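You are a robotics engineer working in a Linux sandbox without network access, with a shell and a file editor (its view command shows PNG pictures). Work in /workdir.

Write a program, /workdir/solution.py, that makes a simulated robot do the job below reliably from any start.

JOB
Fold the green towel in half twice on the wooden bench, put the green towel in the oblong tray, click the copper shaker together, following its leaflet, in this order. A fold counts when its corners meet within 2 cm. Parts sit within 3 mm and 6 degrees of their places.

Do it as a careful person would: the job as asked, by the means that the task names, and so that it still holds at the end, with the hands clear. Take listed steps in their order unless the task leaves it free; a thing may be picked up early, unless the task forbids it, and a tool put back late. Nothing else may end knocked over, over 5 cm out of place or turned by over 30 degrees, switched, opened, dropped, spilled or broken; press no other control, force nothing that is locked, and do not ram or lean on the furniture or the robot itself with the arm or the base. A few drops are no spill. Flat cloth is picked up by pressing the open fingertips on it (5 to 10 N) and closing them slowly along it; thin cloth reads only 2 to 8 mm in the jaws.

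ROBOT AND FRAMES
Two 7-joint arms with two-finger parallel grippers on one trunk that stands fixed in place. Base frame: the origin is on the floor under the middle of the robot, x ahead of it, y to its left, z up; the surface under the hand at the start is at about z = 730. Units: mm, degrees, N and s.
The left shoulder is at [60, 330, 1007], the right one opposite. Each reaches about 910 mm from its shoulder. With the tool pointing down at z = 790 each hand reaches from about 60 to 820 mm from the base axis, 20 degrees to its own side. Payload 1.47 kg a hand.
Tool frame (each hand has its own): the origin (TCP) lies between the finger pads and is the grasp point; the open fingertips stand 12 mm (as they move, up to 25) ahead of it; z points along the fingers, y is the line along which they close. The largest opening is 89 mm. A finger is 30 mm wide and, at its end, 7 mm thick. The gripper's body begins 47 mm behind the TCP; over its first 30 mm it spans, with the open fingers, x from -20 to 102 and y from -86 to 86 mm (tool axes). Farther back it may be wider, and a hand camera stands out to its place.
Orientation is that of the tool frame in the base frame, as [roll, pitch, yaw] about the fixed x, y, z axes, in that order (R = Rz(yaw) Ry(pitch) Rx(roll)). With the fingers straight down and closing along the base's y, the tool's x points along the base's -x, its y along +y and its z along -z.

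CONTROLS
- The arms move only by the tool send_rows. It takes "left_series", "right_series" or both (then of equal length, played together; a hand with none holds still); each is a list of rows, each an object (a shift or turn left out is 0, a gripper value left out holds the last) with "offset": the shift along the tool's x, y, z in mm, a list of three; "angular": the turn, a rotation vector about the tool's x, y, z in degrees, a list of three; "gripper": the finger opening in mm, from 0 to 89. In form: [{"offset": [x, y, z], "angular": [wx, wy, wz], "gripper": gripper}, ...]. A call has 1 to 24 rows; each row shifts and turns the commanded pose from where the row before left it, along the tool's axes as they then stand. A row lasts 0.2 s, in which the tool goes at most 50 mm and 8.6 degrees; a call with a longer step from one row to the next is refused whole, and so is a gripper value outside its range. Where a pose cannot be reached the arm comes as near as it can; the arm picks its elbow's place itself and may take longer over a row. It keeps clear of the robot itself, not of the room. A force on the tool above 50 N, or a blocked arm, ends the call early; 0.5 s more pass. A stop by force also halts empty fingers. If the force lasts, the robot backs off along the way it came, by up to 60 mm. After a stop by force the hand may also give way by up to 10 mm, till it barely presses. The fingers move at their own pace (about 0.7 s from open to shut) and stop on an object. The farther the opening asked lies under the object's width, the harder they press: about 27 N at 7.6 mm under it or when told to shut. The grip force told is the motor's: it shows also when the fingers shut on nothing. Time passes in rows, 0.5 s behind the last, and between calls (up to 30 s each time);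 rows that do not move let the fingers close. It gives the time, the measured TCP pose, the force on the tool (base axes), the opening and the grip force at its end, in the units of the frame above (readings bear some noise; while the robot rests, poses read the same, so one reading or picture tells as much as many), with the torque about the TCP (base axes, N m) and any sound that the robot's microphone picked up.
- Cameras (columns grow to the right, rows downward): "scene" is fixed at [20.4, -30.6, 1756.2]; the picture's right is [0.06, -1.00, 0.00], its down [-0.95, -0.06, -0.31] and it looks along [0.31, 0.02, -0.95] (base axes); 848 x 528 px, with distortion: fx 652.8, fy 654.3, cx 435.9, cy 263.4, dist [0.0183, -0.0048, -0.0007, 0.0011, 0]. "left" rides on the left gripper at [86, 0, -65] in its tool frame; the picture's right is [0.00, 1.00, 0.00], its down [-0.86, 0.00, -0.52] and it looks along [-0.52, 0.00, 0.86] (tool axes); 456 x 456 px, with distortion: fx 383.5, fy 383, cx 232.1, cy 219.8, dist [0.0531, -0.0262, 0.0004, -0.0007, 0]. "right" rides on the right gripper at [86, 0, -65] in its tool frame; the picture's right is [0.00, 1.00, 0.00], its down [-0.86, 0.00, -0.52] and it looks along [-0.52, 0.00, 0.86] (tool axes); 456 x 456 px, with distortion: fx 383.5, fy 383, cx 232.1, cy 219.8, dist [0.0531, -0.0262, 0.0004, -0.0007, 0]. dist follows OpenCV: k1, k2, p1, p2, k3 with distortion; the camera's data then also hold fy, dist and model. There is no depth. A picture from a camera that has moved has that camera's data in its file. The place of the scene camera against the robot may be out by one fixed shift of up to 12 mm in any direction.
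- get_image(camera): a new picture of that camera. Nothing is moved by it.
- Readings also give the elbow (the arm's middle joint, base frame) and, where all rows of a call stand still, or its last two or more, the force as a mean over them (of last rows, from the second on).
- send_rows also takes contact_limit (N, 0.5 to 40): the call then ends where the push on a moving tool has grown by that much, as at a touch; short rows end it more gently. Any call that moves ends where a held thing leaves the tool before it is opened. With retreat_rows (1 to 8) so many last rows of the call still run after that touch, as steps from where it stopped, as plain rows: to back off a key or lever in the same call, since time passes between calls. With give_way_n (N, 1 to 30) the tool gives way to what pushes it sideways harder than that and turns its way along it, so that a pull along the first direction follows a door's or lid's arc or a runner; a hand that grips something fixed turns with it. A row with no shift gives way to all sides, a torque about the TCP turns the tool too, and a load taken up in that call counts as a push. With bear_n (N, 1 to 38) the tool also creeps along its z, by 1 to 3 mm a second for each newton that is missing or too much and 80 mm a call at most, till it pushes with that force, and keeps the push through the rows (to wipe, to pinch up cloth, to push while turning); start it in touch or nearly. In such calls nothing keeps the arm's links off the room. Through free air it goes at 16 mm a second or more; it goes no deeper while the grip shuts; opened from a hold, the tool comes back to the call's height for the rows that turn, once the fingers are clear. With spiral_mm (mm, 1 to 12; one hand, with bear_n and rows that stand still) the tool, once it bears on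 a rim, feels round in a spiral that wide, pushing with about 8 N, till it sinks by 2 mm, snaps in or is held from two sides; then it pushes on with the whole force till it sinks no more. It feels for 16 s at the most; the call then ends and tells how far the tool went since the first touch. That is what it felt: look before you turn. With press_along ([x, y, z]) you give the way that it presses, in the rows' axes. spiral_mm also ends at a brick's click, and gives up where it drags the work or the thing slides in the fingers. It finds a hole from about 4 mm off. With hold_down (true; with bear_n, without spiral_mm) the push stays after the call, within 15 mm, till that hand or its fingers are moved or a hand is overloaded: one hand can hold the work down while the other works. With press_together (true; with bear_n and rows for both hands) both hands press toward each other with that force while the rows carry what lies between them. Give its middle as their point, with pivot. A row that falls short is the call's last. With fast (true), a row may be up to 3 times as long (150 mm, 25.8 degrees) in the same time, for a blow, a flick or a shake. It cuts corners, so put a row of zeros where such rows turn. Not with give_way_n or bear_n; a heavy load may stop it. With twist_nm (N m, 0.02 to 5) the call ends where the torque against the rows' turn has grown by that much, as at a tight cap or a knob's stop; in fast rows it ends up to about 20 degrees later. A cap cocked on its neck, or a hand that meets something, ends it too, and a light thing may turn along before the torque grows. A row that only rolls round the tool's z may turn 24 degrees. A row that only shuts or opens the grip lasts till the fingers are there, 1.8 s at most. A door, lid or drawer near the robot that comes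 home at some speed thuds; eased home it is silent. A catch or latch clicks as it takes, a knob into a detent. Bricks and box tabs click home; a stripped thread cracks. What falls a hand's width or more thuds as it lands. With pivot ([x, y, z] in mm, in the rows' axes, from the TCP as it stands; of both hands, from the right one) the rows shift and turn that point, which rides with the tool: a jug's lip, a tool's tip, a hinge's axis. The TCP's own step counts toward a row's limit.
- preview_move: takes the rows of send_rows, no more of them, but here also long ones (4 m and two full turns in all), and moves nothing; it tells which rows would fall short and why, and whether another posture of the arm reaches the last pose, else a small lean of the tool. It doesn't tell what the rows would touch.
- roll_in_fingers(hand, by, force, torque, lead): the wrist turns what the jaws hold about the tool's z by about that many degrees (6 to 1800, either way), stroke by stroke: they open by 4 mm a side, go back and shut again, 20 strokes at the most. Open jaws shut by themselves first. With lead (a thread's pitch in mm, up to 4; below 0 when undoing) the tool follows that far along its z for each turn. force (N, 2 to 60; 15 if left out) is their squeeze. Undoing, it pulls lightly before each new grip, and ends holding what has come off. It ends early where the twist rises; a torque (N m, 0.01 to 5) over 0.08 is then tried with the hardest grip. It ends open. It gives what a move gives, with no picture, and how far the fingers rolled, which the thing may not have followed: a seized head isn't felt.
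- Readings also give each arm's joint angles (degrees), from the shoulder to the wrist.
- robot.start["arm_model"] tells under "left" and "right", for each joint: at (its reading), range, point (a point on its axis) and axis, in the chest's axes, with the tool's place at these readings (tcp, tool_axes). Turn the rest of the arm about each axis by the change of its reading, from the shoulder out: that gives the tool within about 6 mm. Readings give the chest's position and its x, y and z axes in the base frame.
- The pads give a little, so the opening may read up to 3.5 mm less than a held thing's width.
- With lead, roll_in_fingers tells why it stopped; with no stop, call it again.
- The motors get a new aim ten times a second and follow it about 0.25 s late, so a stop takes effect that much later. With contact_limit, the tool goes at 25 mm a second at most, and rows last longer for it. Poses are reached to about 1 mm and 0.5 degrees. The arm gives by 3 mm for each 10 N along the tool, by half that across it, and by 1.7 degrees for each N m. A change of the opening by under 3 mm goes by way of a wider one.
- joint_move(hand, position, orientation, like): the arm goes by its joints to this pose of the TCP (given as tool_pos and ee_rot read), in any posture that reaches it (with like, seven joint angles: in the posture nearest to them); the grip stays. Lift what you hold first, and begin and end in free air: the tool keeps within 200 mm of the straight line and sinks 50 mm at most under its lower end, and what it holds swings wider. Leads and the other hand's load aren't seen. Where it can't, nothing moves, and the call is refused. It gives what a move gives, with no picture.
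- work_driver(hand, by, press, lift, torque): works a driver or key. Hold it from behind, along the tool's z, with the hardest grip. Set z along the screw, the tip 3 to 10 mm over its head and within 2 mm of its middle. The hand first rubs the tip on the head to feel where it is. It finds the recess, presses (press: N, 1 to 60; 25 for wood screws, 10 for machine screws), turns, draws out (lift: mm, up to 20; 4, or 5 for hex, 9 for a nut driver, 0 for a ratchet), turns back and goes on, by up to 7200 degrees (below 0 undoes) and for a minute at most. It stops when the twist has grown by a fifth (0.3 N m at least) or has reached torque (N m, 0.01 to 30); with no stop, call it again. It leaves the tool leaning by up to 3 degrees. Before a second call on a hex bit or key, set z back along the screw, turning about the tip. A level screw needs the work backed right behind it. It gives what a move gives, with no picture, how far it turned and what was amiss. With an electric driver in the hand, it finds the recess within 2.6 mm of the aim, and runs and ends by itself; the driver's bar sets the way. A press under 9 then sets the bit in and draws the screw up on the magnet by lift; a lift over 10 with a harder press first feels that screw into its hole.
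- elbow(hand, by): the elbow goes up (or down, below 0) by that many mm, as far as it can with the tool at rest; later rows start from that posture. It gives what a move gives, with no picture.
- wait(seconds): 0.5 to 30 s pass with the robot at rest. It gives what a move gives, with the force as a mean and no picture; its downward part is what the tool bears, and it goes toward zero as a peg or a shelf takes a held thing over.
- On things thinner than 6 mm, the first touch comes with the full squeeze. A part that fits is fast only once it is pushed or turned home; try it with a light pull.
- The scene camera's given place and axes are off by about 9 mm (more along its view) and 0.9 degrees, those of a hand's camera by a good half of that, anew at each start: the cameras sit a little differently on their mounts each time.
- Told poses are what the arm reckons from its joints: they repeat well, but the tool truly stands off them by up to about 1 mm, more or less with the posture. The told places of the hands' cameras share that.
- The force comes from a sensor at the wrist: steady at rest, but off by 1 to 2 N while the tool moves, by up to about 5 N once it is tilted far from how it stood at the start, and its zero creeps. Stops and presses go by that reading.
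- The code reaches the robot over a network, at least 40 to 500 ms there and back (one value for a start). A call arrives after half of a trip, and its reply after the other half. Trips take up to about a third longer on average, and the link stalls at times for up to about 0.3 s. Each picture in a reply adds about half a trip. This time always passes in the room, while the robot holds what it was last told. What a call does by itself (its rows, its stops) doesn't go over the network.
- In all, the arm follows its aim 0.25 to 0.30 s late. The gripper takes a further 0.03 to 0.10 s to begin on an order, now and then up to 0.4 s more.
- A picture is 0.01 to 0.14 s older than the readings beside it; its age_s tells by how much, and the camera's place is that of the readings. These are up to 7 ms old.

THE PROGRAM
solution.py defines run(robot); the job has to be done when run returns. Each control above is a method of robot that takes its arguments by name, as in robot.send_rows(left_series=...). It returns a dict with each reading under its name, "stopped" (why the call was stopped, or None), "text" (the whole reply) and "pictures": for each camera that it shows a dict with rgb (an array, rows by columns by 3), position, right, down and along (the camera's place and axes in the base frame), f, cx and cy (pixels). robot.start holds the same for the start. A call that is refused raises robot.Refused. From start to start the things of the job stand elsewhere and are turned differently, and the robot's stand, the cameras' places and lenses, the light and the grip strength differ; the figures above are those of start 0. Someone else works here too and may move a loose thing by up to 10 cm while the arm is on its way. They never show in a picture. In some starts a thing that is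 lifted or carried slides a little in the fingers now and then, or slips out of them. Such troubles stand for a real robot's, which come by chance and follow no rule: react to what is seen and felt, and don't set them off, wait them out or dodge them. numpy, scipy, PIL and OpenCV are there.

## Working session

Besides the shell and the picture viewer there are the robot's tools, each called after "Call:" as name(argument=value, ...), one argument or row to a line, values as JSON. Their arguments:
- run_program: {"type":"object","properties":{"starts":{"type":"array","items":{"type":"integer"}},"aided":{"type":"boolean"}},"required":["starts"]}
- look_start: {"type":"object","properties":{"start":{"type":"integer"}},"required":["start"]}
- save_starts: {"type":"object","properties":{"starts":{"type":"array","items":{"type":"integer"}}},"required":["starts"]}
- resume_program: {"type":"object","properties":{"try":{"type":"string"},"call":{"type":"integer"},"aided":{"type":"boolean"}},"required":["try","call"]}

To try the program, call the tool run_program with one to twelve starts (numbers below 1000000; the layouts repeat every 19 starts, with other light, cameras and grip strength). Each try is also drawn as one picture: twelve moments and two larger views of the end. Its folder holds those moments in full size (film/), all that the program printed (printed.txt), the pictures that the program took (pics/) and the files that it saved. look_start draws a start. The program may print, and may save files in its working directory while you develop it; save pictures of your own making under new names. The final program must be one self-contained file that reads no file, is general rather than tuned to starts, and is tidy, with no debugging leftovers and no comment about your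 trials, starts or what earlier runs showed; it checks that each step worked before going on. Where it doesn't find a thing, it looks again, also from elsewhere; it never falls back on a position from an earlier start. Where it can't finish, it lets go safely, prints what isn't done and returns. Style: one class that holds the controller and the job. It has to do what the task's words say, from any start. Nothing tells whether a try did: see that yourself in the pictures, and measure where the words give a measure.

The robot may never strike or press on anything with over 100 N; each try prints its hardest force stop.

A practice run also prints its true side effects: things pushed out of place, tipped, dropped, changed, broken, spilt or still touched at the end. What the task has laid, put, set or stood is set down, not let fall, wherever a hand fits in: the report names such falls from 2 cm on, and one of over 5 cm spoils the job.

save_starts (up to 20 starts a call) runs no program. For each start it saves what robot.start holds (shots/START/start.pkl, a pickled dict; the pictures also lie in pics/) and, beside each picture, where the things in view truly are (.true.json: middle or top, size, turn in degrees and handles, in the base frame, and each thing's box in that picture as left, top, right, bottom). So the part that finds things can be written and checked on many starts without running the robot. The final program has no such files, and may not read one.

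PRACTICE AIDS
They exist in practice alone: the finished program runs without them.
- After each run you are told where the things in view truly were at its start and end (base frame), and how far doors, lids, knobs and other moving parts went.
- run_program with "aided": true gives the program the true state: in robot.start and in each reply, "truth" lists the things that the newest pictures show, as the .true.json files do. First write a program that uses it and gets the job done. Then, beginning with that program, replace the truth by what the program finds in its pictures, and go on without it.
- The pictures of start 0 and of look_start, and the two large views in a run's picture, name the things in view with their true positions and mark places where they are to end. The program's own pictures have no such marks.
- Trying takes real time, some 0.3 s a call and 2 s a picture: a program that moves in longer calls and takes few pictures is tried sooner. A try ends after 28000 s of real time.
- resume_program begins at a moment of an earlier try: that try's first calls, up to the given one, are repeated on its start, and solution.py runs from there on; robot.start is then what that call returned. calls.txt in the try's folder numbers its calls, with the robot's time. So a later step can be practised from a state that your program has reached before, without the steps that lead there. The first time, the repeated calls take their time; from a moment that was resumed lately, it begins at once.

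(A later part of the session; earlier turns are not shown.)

```bash
cd /workdir/dev; ls; ls /workdir/runs | tail -12; wc -l *.py
```

```text
a_geom.py
armgen.py
b2_parts.py
b_vision.py
bd.sh
c_ctrl.py
core0.py
crop.py
d_towel.py
d_towel_old.py
devmix.py
e1.py
e10.py
e2.py
e3.py
e4.py
e5.py
e6.py
e7.py
e8.py
e9.py
e_shaker.py
e_shaker_old.py
ed.py
f1.py
f2.py
f3.py
f4.py
f5.py
f_main.py
g1.py
g2.py
g3.py
g4.py
g5.py
g6.py
g7.py
g_run.py
h_dev.py
ids.py
ids_gen.py
last.sh
lg.sh
lib0.py
lint.py
m1.py
mk.sh
mock.py
mont.py
obj.py
off.py
pc.py
sm.sh
t1.py
t2.py
t3.py
t4.py
t5.py
t6.py
t7.py
t8.py
t9.py
tl.sh
tr.py
tw.sh
vis0.py
ws.sh
x6.py
032_start8
032_start9
033_start10
034_start17
035_start0
035_start10
035_start12
035_start13
035_start16
035_start3
035_start5
035_start7
   122 a_geom.py
     2 armgen.py
   186 b2_parts.py
   185 b_vision.py
   135 c_ctrl.py
   120 core0.py
    16 crop.py
   311 d_towel.py
    86 d_towel_old.py
    31 devmix.py
    31 e1.py
    32 e10.py
    34 e2.py
    57 e3.py
    27 e4.py
    48 e5.py
   106 e6.py
    28 e7.py
    19 e8.py
    40 e9.py
   262 e_shaker.py
   172 e_shaker_old.py
     5 ed.py
    68 f1.py
    56 f2.py
    57 f3.py
     5 f4.py
    52 f5.py
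    34 f_main.py
    31 g1.py
    16 g2.py
     8 g3.py
     5 g4.py
     4 g5.py
    18 g6.py
     7 g7.py
     9 g_run.py
    80 h_dev.py
    11 ids.py
     7 ids_gen.py
   236 lib0.py
    18 lint.py
     5 m1.py
    36 mock.py
    14 mont.py
     6 obj.py
     6 off.py
    13 pc.py
    18 t1.py
     8 t2.py
    15 t3.py
    14 t4.py
    10 t5.py
     8 t6.py
    14 t7.py
    15 t8.py
    14 t9.py
    19 tr.py
   116 vis0.py
    54 x6.py
  3162 total
```

```bash
cd /workdir/dev; cat d_towel.py
```

```text
    # ------------------------------------------------------------ finding the towel and the tray

    def find_towel(self):
        """The towel's rough middle, from the scene camera or else from a hand's."""
        towel = see_towel(self.look("scene"), (550, 0), span=1400, scale=3.0)
        for hand in HANDS:
            if towel is None:
                spot = self.shoulder[hand] + [450.0, -SIDE[hand] * 130.0]
                towel = see_towel(make_view(self.view_from_above(hand, spot, 490)), spot, span=900, scale=2.0)
                self.park(hand)
        if towel is None:
            raise RuntimeError("the towel is not seen")
        return towel.middle

    def calibrate(self, hand, middle):
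        """Find how the hand camera sits on its mount, from three views of the flat towel."""
        out = self.azimuth(hand, middle)
        for turn in (110, 90, 125):
            pictures = [self.view_from_above(hand, middle, 360, out + way * turn, 20.0) for way in (-1, 1)]
            mount = fit_mount([self.view_from_above(hand, middle - [60.0, 0.0], 490, 0.0, 5.0)] + pictures, middle)
            if mount is not None:
                self.mount[hand] = mount
                return
        raise RuntimeError(f"the {hand} camera's views of the towel do not agree")

    def survey_towel(self, hand, middle, layers):
        """Measure the whole towel from above."""
        height = 340.0 if layers == 4 else 490.0
        for _ in range(3):
            view = make_view(self.view_from_above(hand, middle - [0.08 * height, 0.0], height), self.mount[hand])
            towel = see_towel(view, middle, BENCH_Z + layers * LAYER)
            if towel and towel.whole:
                return towel
            middle, height = towel.middle if towel else self.find_towel(), min(height + 80, 520.0)
        raise RuntimeError("the towel is not seen whole")

    def find_tray(self, around):
        for shift in ((-30, 0), (60, 120), (60, -120), (-100, 250)):
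            spot = np.asarray(around) + shift
            self.tray = see_tray(make_view(self.view_from_above("left", spot, 450), self.mount["left"]), spot)
            if self.tray:
                self.note_tray(self.tray)
                return self.tray
        raise RuntimeError("the tray is not seen")

    def sight_corner(self, camera, guess, way):
        """The towel's corner that points along `way`, as that camera now sees it close to `guess`."""
        towel = see_towel(self.look(camera), guess, span=200)
        close = towel.outline[np.linalg.norm(towel.outline - guess, axis=1) < 50] if towel else []
        return close[np.argmax(close @ way)] if len(close) else guess

    # ------------------------------------------------------------ handling cloth

    def touch(self, poses, opening, force, floor=BENCH_Z):
        """Lower the fingertips onto the cloth at these poses and bear on it."""
        low = floor + tips(opening) + 9
        ready = self.move({hand: [(pose(p, low + above, p[3], p[4:]), opening) for above in (50, 12, 0)]
                           for hand, p in poses.items()}, step=35)
        return ready and self.move({hand: [(self.where(hand), opening)] * 9 for hand in poses}, bear_n=force)

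    def pinch(self, edges, depth, force, tilt, floor=BENCH_Z):
        """Gather `depth` of cloth from an edge into the jaws: one finger pins it, the other sweeps it in.

        `edges` gives for each hand the point on the edge, the way out from the towel and the heading.
        """
        opening = depth + 6.0
        back = depth - opening / 2 - tips(opening) * np.sin(np.radians(tilt))
        poses = {hand: pose(point - outward * back, 0, heading, lean(bearing(-outward), tilt))
                 for hand, (point, outward, heading) in edges.items()}
        if not self.touch(poses, opening, force, floor):
            return False
        widths = np.append(np.linspace(opening, 0, int(opening / 5) + 3)[1:], [0, 0])
        self.move({hand: [(shifted(self.where(hand), edges[hand][1] * (w - opening) / 2,
                                   0.8 * (tips(max(w, 19)) - tips(opening))), w)
                          for w in widths] for hand in edges}, bear_n=force)
        self.note(f"pinched w{[self.width(hand) for hand in edges]}")
        return all(self.width(hand) > 1.0 for hand in edges)

    def peel(self, starts, ends, height, low, parts):
        """Peel the held edge back and carry it along these parts of an arch that ends `low` above the bench."""
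        return self.move({hand: [(pose(start[:2] + (ends[hand] - start[:2]) * part,
                                       BENCH_Z + 6 + tips(0) + height * np.sin(np.pi * part) + (low - 6) * part,
                                       start[3]), 0.0) for part in parts] for hand, start in starts.items()}, step=25)

    def lay(self, ends, onward, low):
        """Lower the held edge to `low` at `ends` and let go, the trailing finger standing still."""
        down = {hand: pose(end, low + tips(0), self.where(hand)[3]) for hand, end in ends.items()}
        self.move({hand: [(p, 0.0)] for hand, p in down.items()}, step=8)
        self.note("down")
        self.move({hand: [(shifted(p, onward * opening / 2, up), opening)
                          for opening, up in ((11, 0), (22, 0), (33, 0), (44, 0), (44, 15), (44, 60))]
                   for hand, p in down.items()}, step=15)
        self.note("opened")

    def spread(self, strokes, length, floor=BENCH_Z):
        """Smooth `length` of cloth out: one finger pins it, the other strokes lightly away from that one.

        `strokes` gives for each hand the stroke's end, its way and the heading.
        """
        tilt, force = 3.0, 6.0
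        poses = {hand: pose(end - onward * length, 0, heading, lean(bearing(onward), tilt))
                 for hand, (end, onward, heading) in strokes.items()}
        if self.touch(poses, 4.0, force, floor):
            widths = np.append(np.linspace(4, length, int(length / 5))[1:], [length] * 2)
            self.move({hand: [(shifted(self.where(hand), strokes[hand][1] * (w - 4) / 2,
                                       tips(w) - tips(4) + np.radians(tilt) * (w - 4) / 2), w)
                              for w in widths] for hand in strokes}, bear_n=force)
        self.rise(strokes, 80)

    def slide(self, starts, shift, turn=0.0):
        """Press the spread fingers on the towel at these poses, slide it by `shift` and then turn it."""
        self.rise(starts, 140)
        if (all([self.swing(hand, pose(p, BENCH_Z + 180, p[3])) for hand, p in starts.items()])
                and self.touch(starts, 70.0, 5.0, BENCH_Z + 5)):
            for turned in sorted({0.0, turn}, key=abs):
                self.move({hand: [(pose(p[:2] + shift, self.where(hand)[2], p[3] + turned), None)]
                           for hand, p in starts.items()}, step=10, turn=7.6, bear_n=5)
        self.rise(starts)
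        self.note(f"slid {np.round(shift)}")

    def shift_towel(self, towel, shift):
        """Slide the wide towel with both hands, which bear on it close to its near corners."""
        self.slide({hand: pose(corner(towel, -1, side) + 70 * (towel.ahead - side * towel.left), 0,
                               bearing(-side * towel.left)) for hand, side in (("right", -1), ("left", 1))}, shift)

    # ------------------------------------------------------------ the towel's steps

    def draw_near(self, towel, bench_edge):
        """Slide the flat towel, if need be, so that its far edge is in reach and it is clear of leaflet and tray."""
        too_far = max(distance(corner(towel, 1, side) - 55 * side * towel.left, self.shoulder[hand]) - REACH
                      for hand, side in SIDE.items())
        too_close = 50 - cKDTree(towel.outline).query(self.leaflet)[0].min(initial=1000.0)
        pull = max(min(max(too_far, too_close), towel.outline[:, 0].min() - bench_edge - 15), 0.0)
        gap = off_tray(self.tray, towel.outline).min()
        shift = -pull * towel.ahead - (17 - gap if gap < 8 else 0.0) * self.tray.left
        DBG("pull", too_far, too_close, gap, shift)
        if np.linalg.norm(shift) < 9:
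            return towel
        self.shift_towel(towel, shift)
        self.park("left")
        return self.survey_towel("right", towel.middle + shift, 1)

    def tug_free(self, towel):
        """If the towel's edge has stayed caught at the tray, hold the tray back and tug at the opposite edge."""
        for _ in range(3):
            gaps = off_tray(self.tray, towel.outline)
            DBG("free", gaps.min())
            if gaps.min() > 6:
                return towel
            caught, away = towel.outline[np.argmin(gaps)], -self.tray.left
            point, heading = edge_point(towel, caught, away), bearing(self.tray.ahead)
            fence = pose(caught + 16 * away, BENCH_Z + 8 + tips(0), heading)
            self.swing("right", pose(point - 20 * away, BENCH_Z + 180, heading))
            self.swing("left", shifted(fence, z=150))
            self.move({"left": [(shifted(fence, z=up), 0.0) for up in (60, 20, 0)]}, step=25)
            if self.pinch({"right": (point, away, heading)}, 38.0, 7.0, 0.0):
                hold, hardest = shifted(self.where("right"), z=9), 0.0
                for gone in range(0, 80, 5):
                    moved = self.move({"right": [(shifted(hold, 0.45 * gone * away), 0.0)],
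                                       "left": [(shifted(fence, -0.55 * gone * away), 0.0)]})
                    pull = -away @ self.state["right_force"][:2]
                    hardest = max(hardest, pull)
                    self.note(f"tug {gone} {pull:.1f}")
                    if not moved or pull < hardest / 3 - 1 or pull > 38:
                        break
            self.lay({"right": self.where("right")}, away, BENCH_Z + 8)
            self.park("left")
            towel = self.survey_towel("right", towel.middle, 1)
            self.spread({"right": (edge_point(towel, caught, away) - 4 * away, away, heading)}, 84)
            towel = self.survey_towel("right", towel.middle, 1)
            self.note("freed")
            self.park("right")
            self.find_tray(self.tray.middle)
        raise RuntimeError("the towel does not come free of the tray")

    def first_fold(self, towel):
        """Bring the far edge onto the near one with both hands; gives the folded towel."""
        depth = 38.0
        for inset, thinnest, thickest in ((55, 2.0, 6.0), (48, 2.0, 6.0), (62, 1.0, 9.0)):
            edges = {hand: (edge_point(towel, corner(towel, 1, side) - side * inset * towel.left, towel.ahead),
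                            towel.ahead, bearing(-side * towel.left)) for hand, side in (("right", -1), ("left", 1))}
            for hand, (point, _, heading) in edges.items():
                self.swing(hand, pose(point - 70 * towel.ahead, BENCH_Z + 250, heading))
            if self.pinch(edges, depth, 7.0, 0.0) and all(thinnest < self.width(hand) < thickest for hand in HANDS):
                break
            self.lay({hand: self.where(hand) for hand in HANDS}, towel.ahead, BENCH_Z + 8)
            self.rise(HANDS)
            self.park("left")
            towel = self.survey_towel("right", towel.middle, 1)
        else:
            raise RuntimeError("the towel's far edge does not come into the jaws")

        # The upper layer is laid a little long on the left, where the drag into the tray will shorten it.
        near = {hand: corner(towel, -1, side) for hand, side in SIDE.items()}
        holds = {hand: (3 - side * inset) * towel.left
                 + ((corner(towel, 1, side) - edges[hand][0]) @ towel.ahead + depth - 5.5 - 3 * side) * towel.ahead
                 for hand, side in SIDE.items()}
        self.peel({hand: self.where(hand) for hand in HANDS},
                  {hand: near[hand] + holds[hand] + 10 * towel.ahead for hand in HANDS}, 60, 50, ARCH)
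        self.note("over")
        near = {hand: self.sight_corner(hand, near[hand], side * towel.left - towel.ahead)
                for hand, side in SIDE.items()}
        self.lay({hand: near[hand] + holds[hand] for hand in HANDS}, -towel.ahead, BENCH_Z + 8)
        self.spread({hand: (near[hand] - 40 * side * towel.left + 2 * towel.ahead, -towel.ahead, edges[hand][2])
                     for hand, side in SIDE.items()}, 80)
        self.note("FOLD1")
        self.rise(HANDS)
        self.park("right")
        strip = self.survey_towel("left", towel.middle - towel.sides[0] / 4 * towel.ahead, 2)
        DBG("sides", towel.sides, strip.sides)
        if np.abs(strip.sides - towel.sides * [0.5, 0.5, 1.0]).max() > FOLD_SLACK:
            raise RuntimeError("the corners of the first fold do not meet")
        return strip

    def make_room(self, towel, bench_edge):
        """Slide the once folded towel, if need be, so that it is on the bench with room for a hand at both ends."""
        hold = pose(corner(towel, -1, -1) + 66 * towel.ahead + 17 * towel.left, BENCH_Z + tips(46), bearing(towel.ahead))
        points, outline = self.obstacles(PARTS[0]), cKDTree(towel.outline)

        def merit(shift):
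            gaps = [10, room(shifted(hold, shift), 48, points)]
            gaps += [outline.query(self.places[part.name] - shift)[0] - part.size / 2 + 4
                     for part in PARTS if part.name in self.places]
            from_tray = off_tray(self.tray, towel.outline + shift).min()
            from_edge = towel.outline[:, 0].min() + shift[0] - bench_edge
            return 3 * min(gaps) + min(4 * from_tray, from_tray, 16) + min(from_edge, 3) - np.linalg.norm(shift) / 5

        best = max((np.array([x, y], float) for x in range(0, 91, 10) for y in range(-30, 51, 5)), key=merit)
        DBG("room", best, merit(best), merit(np.zeros(2)))
        if merit(best) < merit(np.zeros(2)) + 4:
            return towel
        self.park("left")
        self.shift_towel(towel, best)
        self.park("right")
        return self.survey_towel("left", towel.middle + best, 2)

    def second_fold(self, towel):
        """Bring the right end onto the left one; gives the folded towel."""
        hand = min(HANDS, key=lambda h: distance(corner(towel, -1, -SIDE[h]), self.shoulder[h]))
        if hand == "right":
            self.park("left")
            towel = self.survey_towel(hand, towel.middle, 2)
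        wanted = towel.sides * [1.0, 1.0, 0.5]
        for depth, lane, tilt, thickest in self.V.get("T2", ()) + ((40, 66, 0.5, 9.3), (44, 72, 0.5, 9.3), (40, 60, 0.5, 14), (47, 66, 2.0, 14)):
            right, heading = -towel.left, bearing(towel.ahead)
            near, free = corner(towel, -1, 1), corner(towel, -1, -1)
            point = edge_point(towel, free + lane * towel.ahead, right)
            hold = lane * towel.ahead + ((free - point) @ right + depth - 3) * right
            self.swing(hand, pose(point - 20 * right, BENCH_Z + 200, heading))
            held = self.pinch({hand: (point, right, heading)}, depth, 8.0, tilt) and self.width(hand) < thickest
            arch = ({hand: self.where(hand)}, {hand: near + hold + 20 * right}, 95, 40)
            if held:
                tip = self.sight_corner("scene", free, right - towel.ahead)
                self.peel(*arch, ARCH[:4])
                rest = see_towel(self.look("scene"), tip, span=200)
                DBG("rest", 999 if rest is None else np.linalg.norm(rest.outline - tip, axis=1).min(), tip - free, self.width(hand))
                own = see_towel(self.look(hand), free, span=200)
                DBG("rest", 999 if own is None else np.linalg.norm(own.outline - free, axis=1).min())
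                self.note("lifted")
                if rest is None or np.linalg.norm(rest.outline - tip, axis=1).min() > 25:
                    break
            self.lay(arch[0], right, BENCH_Z + 10)
            towel = self.survey_towel(hand, towel.middle, 2)
        else:
            raise RuntimeError("the two layers of the towel's end do not come into the jaws")

        self.peel(*arch, ARCH[4:])
        self.lay({hand: near + hold}, towel.left, BENCH_Z + 14)
        for along in (lane, 25, 125):
            self.spread({hand: (near + along * towel.ahead + 6 * right, towel.left, heading)}, 84, BENCH_Z + 5)
        self.note("FOLD2")
        self.park("right")
        folded = self.survey_towel("left", towel.middle + wanted[2] / 2 * towel.left, 4)
        DBG("sides", wanted, folded.sides)
        if np.abs(folded.sides - wanted).max() > FOLD_SLACK:
            raise RuntimeError("the corners of the second fold do not meet")
        return folded

    def lay_in_tray(self, towel):
        """Turn the towel's long fold toward the tray and draw it in over the rim by that fold."""
        tray = self.find_tray(self.tray.middle)
        place = tray.middle - 290 * tray.left
        turn = 90 + bearing(tray.ahead) - bearing(towel.ahead)
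        out = self.azimuth("left", (place + towel.middle) / 2)
        self.slide({"left": pose(towel.middle, 0, out - turn / 2)}, place - towel.middle, turn)
        towel = self.survey_towel("left", place, 4)
        if towel.sides[0] < towel.sides[2]:
            raise RuntimeError("the towel has not turned to fit the tray")
        for depth, lane in self.V.get("T3", ()) + ((66, 0), (70, 10), (58, -10), (66, 0)):
            point = edge_point(towel, towel.middle + lane * towel.ahead, towel.left)
            width = (point - edge_point(towel, point, -towel.left)) @ towel.left
            floor = TRAY_FLOOR_Z if off_tray(tray, point) < 0 else BENCH_Z
            self.swing("left", pose(point - 40 * towel.left, BENCH_Z + 170, bearing(towel.ahead)))
            held = self.pinch({"left": (point, towel.left, bearing(towel.ahead))}, depth, 10.0, 2.0, floor)
            lifted = pose(self.where("left"), BENCH_Z + 50 + tips(0), bearing(tray.ahead))
            end = lifted[:2]
            held = held and self.move({"left": [(lifted, 0.0)]}, step=10)
            self.note(f"lifted w{self.width('left')}")
            if held and self.width("left") > 3.8:
                end, floor = tray.middle + lane * tray.ahead + (width / 2 - depth + 13) * tray.left, TRAY_FLOOR_Z
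                self.move({"left": [(pose(end - 30 * tray.left, lifted[2], lifted[3]), 0.0)]}, step=10)
            self.lay({"left": end}, tray.left, floor + 9)
            self.note("TRAY")
            towel = self.survey_towel("left", end - 30 * tray.left, 4)
            tray = self.find_tray(tray.middle)
            DBG("inside", off_tray(tray, towel.outline).max(), towel.sides, towel.share)
            if off_tray(tray, towel.outline).max() < 2:
                break
        else:
            raise RuntimeError("the towel does not lie inside the tray")
```

```bash
cd /workdir/dev; cat a_geom.py b_vision.py c_ctrl.py
```

```text
"""Fold the towel twice, lay it in the tray and click the shaker together.

Lengths are in mm and angles in degrees, in the robot's base frame. A pose is the vector
[x, y, z, heading, tilt x, tilt y]: the heading is the way the hand camera stands out, and the
tilt is a rotation vector that leans the fingers away from straight down.
"""
from collections import namedtuple
from types import SimpleNamespace

import cv2
import numpy as np
from scipy.optimize import least_squares
from scipy.spatial import cKDTree
from scipy.spatial.transform import Rotation

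HANDS = ("left", "right")
SIDE = {"left": 1, "right": -1}
OTHER = {"left": "right", "right": "left"}
BENCH_Z = 730.0
LAYER = 1.5
CLOTH_Z = BENCH_Z + LAYER
REACH = 718.0
OPEN = 89.0
CLEAR = 185.0
CAMERA_PLACE = np.array([86.0, 0.0, -65.0])
CAMERA_SLANT = 31.2
HAND_BOXES = [[(-22, -86, -120), (22, 86, -42)], [(0, -32, -110), (104, 32, -47)], [(-46, -46, -300), (46, 46, -80)]]
RAISE = 72.0
MOUNT_SPREAD = np.array([5.0, 5.0, 8.0, 0.5, 0.5, 0.5])
TOWEL_SIZE = np.array([300.0, 423.0])
FOLD_SLACK = 18.0
ARCH = np.linspace(0.0, 1.0, 16)
TRAY_SIZE = np.array([268.0, 203.0])
TRAY_CORNER = 14.0
TRAY_FLOOR_Z = BENCH_Z + 4.0
TRAY_RIM_Z = BENCH_Z + 20.0

# The shaker's parts in the leaflet's order. rings: radius and height of the circles that make the outline;
# lip: those of its sharpest edge, across which the colour `mix` rises outward; seat: the foot's height in
# the finished shaker; hold: how far above the foot the fingertips end; rests: the tilts at which it can lie
# with another outline than upright; marked: whether its top has dark marks, if only they tell it from its foot.
Part = namedtuple("Part", "name colour size rings lip mix seat hold snaps rests marked", defaults=(False, (), None))
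PARTS = (
    Part("boot", "black", 58, rings=[(29, 0), (29, 18)], lip=[(29, 0), (29, 18)], mix=(1, 1, 1),
         seat=0.0, hold=4.0),
    Part("tin", "copper", 58, rings=[(22.5, 0), (29, 88)], lip=[(27.5, 88)], mix=(1, 0, 0),
         seat=4.0, hold=60.0, rests=(86, 180)),
    Part("strainer", "pale", 58, rings=[(25, 0), (29, 13.5)], lip=[(29, 13)], mix=(1, 0, -1),
         seat=80.0, hold=7.0, marked=True),
    Part("dome", "copper", 63, rings=[(31.5, 0), (31, 12), (25, 25), (14, 43)], lip=[(11.5, 43)], mix=(1, 0, -1),
         seat=81.5, hold=2.5, snaps=True, rests=(118, 180)),
    Part("cap", "copper", 34, rings=[(17, 0), (16.5, 19)], lip=[(17, 0), (16.5, 18)], mix=(0, 1, 1),
         seat=113.0, hold=5.0, snaps=True, rests=(91,), marked=False),
)


# ---------------------------------------------------------------- geometry

def wrap(angle, period=360.0):
    return (angle + period / 2) % period - period / 2


def bearing(v):
    return float(np.degrees(np.arctan2(v[1], v[0])))


def direction(angle):
    return np.array([np.cos(np.radians(angle)), np.sin(np.radians(angle))])


def across(v):
    return np.array([-v[1], v[0]])


def unit(v):
    return np.asarray(v, float) / np.linalg.norm(v)


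def distance(a, b):
    return float(np.hypot(a[0] - b[0], a[1] - b[1]))


def pose(xy, z, heading, tilt=(0.0, 0.0)):
    return np.array([xy[0], xy[1], z, heading, tilt[0], tilt[1]], float)


def shifted(p, xy=(0.0, 0.0), z=0.0):
    return p + np.array([xy[0], xy[1], z, 0.0, 0.0, 0.0])


def lean(toward, angle):
    """The tilt that points the fingers by `angle` toward the bearing `toward`."""
    return -across(direction(toward)) * angle


def axes(p):
    upright = Rotation.from_euler("xz", [180.0, p[3]], degrees=True)
    return (Rotation.from_rotvec([p[4], p[5], 0.0], degrees=True) * upright).as_matrix()


def tips(opening):
    """How far the fingertips stand ahead of the TCP; they swing forward as the jaws shut."""
    return float(np.sqrt(55.0 ** 2 - (opening / 2 - 9.5) ** 2) - 30.0)


def view_pose(target, height, heading, slant=0.0):
    """The pose from which the hand camera, `height` above the bench, looks at `target`."""
    p = pose((0, 0), 0, heading, lean(heading, CAMERA_SLANT - slant))
    camera = np.append(target[:2] + direction(heading) * height * np.tan(np.radians(slant)), BENCH_Z + height)
    p[:3] = camera - axes(p) @ CAMERA_PLACE
    return p


def circle(count):
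    return direction(np.arange(count) * 360.0 / count).T


def room(p, opening, points):
    """The least distance of these points from the hand at this pose; below 0 inside it."""
    boxes = np.array([[(-15, -opening / 2 - 14, -40), (15, opening / 2 + 14, tips(opening))]] + HAND_BOXES)
    local = ((points - p[:3]) @ axes(p))[:, None]
    return float(np.maximum(boxes[:, 0] - local, local - boxes[:, 1]).max(-1).min(initial=1000.0))

# ---------------------------------------------------------------- cameras

def make_view(picture, mount=np.zeros(6)):
    """A picture with its camera model; `mount` corrects the camera's place and turn."""
    told = Rotation.from_matrix(np.array([picture[k] for k in ("right", "down", "along")], float).T)
    return SimpleNamespace(
        rgb=np.ascontiguousarray(picture["rgb"]),
        matrix=np.array([[picture["f"], 0, picture["cx"]],
                         [0, picture.get("fy", picture["f"]), picture["cy"]], [0, 0, 1.0]]),
        dist=np.array(picture.get("dist", np.zeros(5)), float),
        position=np.array(picture["position"], float) + told.apply(mount[:3]),
        frame=(told * Rotation.from_rotvec(mount[3:], degrees=True)).as_matrix())


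def at_height(xy, z):
    xy = np.asarray(xy, float)
    return np.concatenate([xy, np.full(xy.shape[:-1] + (1,), float(z))], -1)


def project(view, points):
    local = (points - view.position) @ view.frame
    depth = np.maximum(local[..., 2], 1.0)
    x, y = np.clip(local[..., 0] / depth, -1.3, 1.3), np.clip(local[..., 1] / depth, -1.3, 1.3)
    k1, k2, p1, p2, k3 = view.dist
    r2 = x * x + y * y
    gain = 1 + r2 * (k1 + r2 * (k2 + r2 * k3))
    u = x * gain + 2 * p1 * x * y + p2 * (r2 + 2 * x * x)
    v = y * gain + 2 * p2 * x * y + p1 * (r2 + 2 * y * y)
    return np.stack([u, v], -1) * np.diag(view.matrix)[:2] + view.matrix[:2, 2]


def in_view(view, pixels):
    return ((pixels > 4) & (pixels < np.array(view.rgb.shape[1::-1]) - 5)).all(-1)


def on_plane(view, pixels, z):
    flat = cv2.undistortPoints(np.asarray(pixels, float).reshape(-1, 1, 2), view.matrix, view.dist)[:, 0]
    rays = at_height(flat, 1.0) @ view.frame.T
    return view.position[:2] + rays[:, :2] * ((z - view.position[2]) / rays[:, 2])[:, None]


def sample(view, points, image=None):
    pixels = project(view, points).astype(np.float32)
    return cv2.remap(view.rgb if image is None else image, pixels, None, cv2.INTER_LINEAR)


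def plan_grid(origin, size, z, scale=1.0):
    """The points of a plan view at height z: x along the columns, y along the rows."""
    x, y = np.meshgrid(origin[0] + np.arange(0, size[0], scale), origin[1] + np.arange(0, size[1], scale))
    return at_height(np.dstack([x, y]), z)


def disc(radius):
    return cv2.getStructuringElement(cv2.MORPH_ELLIPSE, (2 * radius + 1, 2 * radius + 1))


def chroma(rgb, blur=1.0):
    """Log ratios of red to green and of green to blue, and the log brightness."""
    log = np.log(cv2.GaussianBlur(rgb.astype(np.float32), (0, 0), blur) + 6.0)
    return log[..., 0] - log[..., 1], log[..., 1] - log[..., 2], log.mean(-1)


def largest_blob(mask):
    outlines = cv2.findContours(mask.astype(np.uint8), cv2.RETR_EXTERNAL, cv2.CHAIN_APPROX_NONE)[0]
    blob = np.zeros(mask.shape, np.uint8)
    if outlines:
        cv2.drawContours(blob, [max(outlines, key=cv2.contourArea)], -1, 1, -1)
    return blob


def peak(three):
    """Where the parabola through three samples has its top, from the middle one."""
    a, b, c = three
    return float(0.5 * (a - c) / min(a - 2 * b + c, -1e-9))


def rough_mount(pictures, middle):
    """The mount correction under which the towel's outline is the same in all pictures."""
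    outlines = []
    for view in map(make_view, pictures):
        towel = see_towel(view, middle)
        if towel is None:
            return np.zeros(6)
        pixels = project(view, at_height(towel.outline, CLOTH_Z))
        outlines.append(pixels[in_view(view, pixels)])

    def strays(m):
        lines = [on_plane(make_view(picture, m), pixels, CLOTH_Z) for picture, pixels in zip(pictures, outlines)]
        return np.append(cKDTree(lines[0]).query(np.concatenate(lines[1:])[::8])[0], 2 * m / MOUNT_SPREAD)

    return least_squares(strays, np.zeros(6), loss="cauchy", f_scale=3.0, x_scale=MOUNT_SPREAD, max_nfev=40).x


def fit_mount(pictures, middle):
    """The mount correction under which the towel's checks fall on the same places in all pictures."""
    origin, size, half = np.asarray(middle) - 300.0, 600, 16
    grid = plan_grid(origin, (size, size), CLOTH_Z)
    mount = rough_mount(pictures, middle)
    for search in (12, 5):
        views = [make_view(picture, mount) for picture in pictures]
        plans = [sample(view, grid) for view in views]
        insides = [cv2.erode(towel_mask(plan), disc(half + 3)) for plan in plans]
        greys = [cv2.GaussianBlur(plan[..., 0].astype(np.float32), (0, 0), 1.0) for plan in plans]
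        marks = cv2.goodFeaturesToTrack(greys[0], 80, 0.1, 25, mask=insides[0], blockSize=15)
        if marks is None:
            return None
        pairs, wide = [], half + search
        for k in range(1, len(views)):
            found = []
            for u, v in marks[:, 0].astype(int):
                if not insides[k][v, u] or min(u, v) < wide or max(u, v) >= size - wide:
                    continue
                score = cv2.matchTemplate(greys[k][v - wide:v + wide + 1, u - wide:u + wide + 1],
                                          greys[0][v - half:v + half + 1, u - half:u + half + 1],
                                          cv2.TM_CCOEFF_NORMED)
                _, best, _, (i, j) = cv2.minMaxLoc(score)
                if best > 0.8 and 0 < min(i, j) and max(i, j) < 2 * search:
                    found.append([[u, v], [u + i - search + peak(score[j, i - 1:i + 2]),
                                           v + j - search + peak(score[j - 1:j + 2, i])]])
            if len(found) < 6:
                return None
            points = at_height(origin + np.array(found), CLOTH_Z)
            pairs.append((pictures[k], project(views[0], points[:, 0]), project(views[k], points[:, 1])))

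        def misfit(m):
            first = make_view(pictures[0], m)
            gaps = [on_plane(first, a, CLOTH_Z) - on_plane(make_view(picture, m), b, CLOTH_Z)
                    for picture, a, b in pairs]
            return np.append(np.concatenate(gaps), m / MOUNT_SPREAD)

        mount = least_squares(misfit, mount, loss="soft_l1").x
    return mount if np.median(np.abs(misfit(mount))) < 1.0 else None


# ---------------------------------------------------------------- seeing the towel and the tray

def towel_mask(plan, scale=1.0):
    red, yellow, light = chroma(plan, 0.8)
    green = cv2.morphologyEx(((red < -0.2) & (yellow > 0.08)).astype(np.uint8), cv2.MORPH_OPEN, disc(1))
    reach = max(2, round(7 / scale))
    body = largest_blob(cv2.morphologyEx(green, cv2.MORPH_CLOSE, disc(reach)))
    near = cv2.dilate(body, disc(reach))
    around = (cv2.dilate(near, disc(2 * reach)) > near) & (yellow > 0.15)
    if not around.any():
        return body
    wood, cloth = np.median(red[around]), np.median(red[(green & body) > 0])
    dyed = (red < (wood + cloth) / 2 + 0.05) & (yellow > 0.05)
    stripe = (red < wood - 0.13) & (yellow > 0.05) & (light > np.median(light[body > 0]))
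    mask = cv2.morphologyEx(((dyed | stripe) & (near > 0)).astype(np.uint8) | body, cv2.MORPH_CLOSE, disc(2))
    return largest_blob(cv2.morphologyEx(mask, cv2.MORPH_OPEN, disc(2)))


def see_towel(view, middle, z=CLOTH_Z, span=640, scale=1.0):
    """The towel's outline and axes around `middle`, or None. `sides`: the lengths of the left, right and near side."""
    origin = np.asarray(middle[:2], float) - span / 2
    mask = towel_mask(sample(view, plan_grid(origin, (span, span), z, scale)), scale)
    if mask.mean() < 1 / 150:
        return None
    outline = cv2.findContours(mask, cv2.RETR_EXTERNAL, cv2.CHAIN_APPROX_NONE)[0][0][:, 0] * scale + origin
    centre, _, turn = cv2.minAreaRect(outline.astype(np.float32))
    towel = SimpleNamespace(
        view=view, outline=outline, middle=np.array(centre), ahead=direction(wrap(turn, 90)),
        share=mask.sum() * scale ** 2 / TOWEL_SIZE.prod(),
        whole=bool(in_view(view, project(view, at_height(outline, z))).all()))
    towel.left = across(towel.ahead)
    towel.left = unit(sum(side * corner(towel, end, side) for end in (1, -1) for side in (1, -1)))
    towel.ahead = -across(towel.left)
    towel.sides = np.array([distance(corner(towel, 1, side), corner(towel, -1, side)) for side in (1, -1)]
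                           + [distance(corner(towel, -1, 1), corner(towel, -1, -1))])
    return towel


def corner(towel, end, side):
    """The far (end 1) or near (-1), left (side 1) or right (-1) corner of the outline."""
    return towel.outline[np.argmax(towel.outline @ (end * towel.ahead + side * towel.left))]


def edge_point(towel, point, outward):
    """`point` moved along `outward` onto the towel's edge, as wide as a finger sees it; None if there is none."""
    along, aside = (towel.outline - point) @ outward, (towel.outline - point) @ across(outward)
    lanes = [along[np.abs(aside - lane) < 1.5] for lane in range(-15, 16, 3)]
    reaches = [lane.max() for lane in lanes if len(lane)]
    return point + outward * np.percentile(reaches, 75) if reaches else None


class Job:
    """The controller of both arms and the steps of the job."""

    def __init__(self, robot):
        self.robot = robot
        self.state = robot.start
        self.arm_model = robot.start["arm_model"]
        self.chest = np.array(robot.start["chest position"], float)
        self.shoulder = {hand: self.chest[:2] + self.arm_model[hand]["point"][0][:2] for hand in HANDS}
        self.mount = {camera: np.zeros(6) for camera in ("scene",) + HANDS}
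        self.tray = None
        self.places = {}
        self.leaflet = np.zeros((0, 2))
        self.snaps = 0
        self.left_to_do = ["folding the towel twice", "putting it in the tray", "clicking the shaker together"]

    # ------------------------------------------------------------ controller

    def call(self, control, **arguments):
        reply = getattr(self.robot, control)(**arguments)
        if "left_tool_pos" in reply:
            self.state = reply
        self.snaps += any(line.startswith("heard") and "snap" in line for line in reply["text"].splitlines())
        return reply

    def picture(self, camera):
        return self.call("get_image", camera=camera)["pictures"][camera]

    def look(self, camera):
        return make_view(self.picture(camera), self.mount[camera])

    def width(self, hand):
        return self.state[hand + "_grip_width"]

    def azimuth(self, hand, xy):
        return bearing(np.asarray(xy[:2]) - self.shoulder[hand])

    def unwound(self, hand, p):
        """The pose with its heading counted so that turning to it never crosses the wrist's end stop."""
        out = self.azimuth(hand, p)
        return pose(p, p[2], out + wrap(p[3] - out), p[4:])

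    def where(self, hand):
        turn = Rotation.from_euler("xyz", self.state[hand + "_ee_rot"], degrees=True)
        tilt = Rotation.align_vectors([turn.as_matrix()[:, 2]], [[0.0, 0.0, -1.0]])[0]
        place = self.state[hand + "_tool_pos"]
        heading = bearing((tilt.inv() * turn).as_matrix()[:, 0])
        return self.unwound(hand, pose(place, place[2], heading, tilt.as_rotvec(degrees=True)))

    def move(self, paths, step=45.0, turn=7.0, **options):
        """Take each hand through its list of (pose, opening), in step; False if that was cut short."""
        at = {hand: self.where(hand) for hand in paths}
        rows = {hand: [] for hand in paths}
        for points in zip(*paths.values()):
            goal = {hand: self.unwound(hand, p) for hand, (p, _) in zip(paths, points)}
            ways = [goal[hand] - at[hand] for hand in paths]
            count = 1 + int(max(max(np.linalg.norm(way[:3]) / step, np.linalg.norm(way[3:]) / turn) for way in ways))
            for hand, (_, opening) in zip(paths, points):
                stations = np.linspace(at[hand], goal[hand], count + 1)
                for a, b in zip(stations, stations[1:]):
                    row = {"offset": (axes(a).T @ (b - a)[:3]).tolist(),
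                           "angular": Rotation.from_matrix(axes(a).T @ axes(b)).as_rotvec(degrees=True).tolist()}
                    if opening is not None:
                        row["gripper"] = float(opening)
                    rows[hand].append(row)
            at = goal
        for first in range(0, max(map(len, rows.values())), 24):
            series = {hand + "_series": rows[hand][first:first + 24] for hand in rows}
            reply = self.call("send_rows", **series, **options)
            if reply["stopped"] or "out of reach" in reply["text"]:
                return False
        return True

    def posture(self, hand, p):
        """Joint angles that reach the pose with the elbow up, and by how much they miss it."""
        model = self.arm_model[hand]
        p = self.unwound(hand, p)
        out, wanted, sign = self.azimuth(hand, p), axes(p), np.sign(model["axis"][0][2])

        def miss(angles):
            tcp, frame = np.array(model["tcp"], float), np.array(model["tool_axes"], float).T
            for k in reversed(range(7)):
                turn = Rotation.from_rotvec(unit(model["axis"][k]) * (angles[k] - model["at"][k]), degrees=True)
                tcp, frame = model["point"][k] + turn.apply(tcp - model["point"][k]), turn.as_matrix() @ frame
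            return np.r_[self.chest + tcp - p[:3], 200 * (frame - wanted).ravel(), 0.05 * angles[2]]

        low, high = np.array(model["range"]).T
        guess = np.clip([sign * out, 0.0, 0.0, 100.0, 0.0, 70.0, -sign * (p[3] - out)], low + 1, high - 1)
        fit = least_squares(miss, guess, bounds=(low, high), max_nfev=30)
        return fit.x, float(np.linalg.norm(fit.fun[:-1]))

    def swing(self, hand, *choices):
        """Go through free air to the first of these poses that the arm can take; False if there is none."""
        for p in choices:
            angles, miss = self.posture(hand, p)
            if miss > 5.0:
                continue
            try:
                reply = self.call("joint_move", hand=hand, position=p[:3].tolist(), like=angles.tolist(),
                                  orientation=Rotation.from_matrix(axes(p)).as_euler("xyz", degrees=True).tolist())
            except self.robot.Refused:
                if self.move({hand: [(p, None)]}):
                    return True
            else:
                if not reply["stopped"]:
                    return True
        return False

    def rise(self, hands, height=220.0):
        """Lift these hands straight up to that height above the bench."""
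        for _ in range(2):
            low = {hand: self.where(hand) for hand in hands if self.where(hand)[2] < BENCH_Z + height - 8}
            if low:
                self.move({hand: [(pose(p, BENCH_Z + height, p[3], p[4:]), None)] for hand, p in low.items()})

    def grip(self, hands, opening):
        if any(abs(self.width(hand) - opening) > 3 for hand in hands):
            self.move({hand: [(self.where(hand), opening)] * 3 for hand in hands})

    def park(self, hand):
        self.rise([hand])
        place = pose(self.shoulder[hand] + [240.0, SIDE[hand] * 140.0], BENCH_Z + 320, 0.0)
        if np.abs(self.where(hand) - place).max() > 10:
            self.swing(hand, place)

    def view_from_above(self, hand, target, height, heading=0.0, slant=3.0):
        """Aim the hand camera at `target`, from another side if the arm cannot do it from this one."""
        self.rise([hand])
        self.grip([hand], OPEN)
        out = self.azimuth(hand, target)
        self.swing(hand, view_pose(target, height, heading, slant),
                   *(view_pose(target, height, out, other) for other in (0.0, 15.0, -15.0, -30.0)))
        return self.picture(hand)
```

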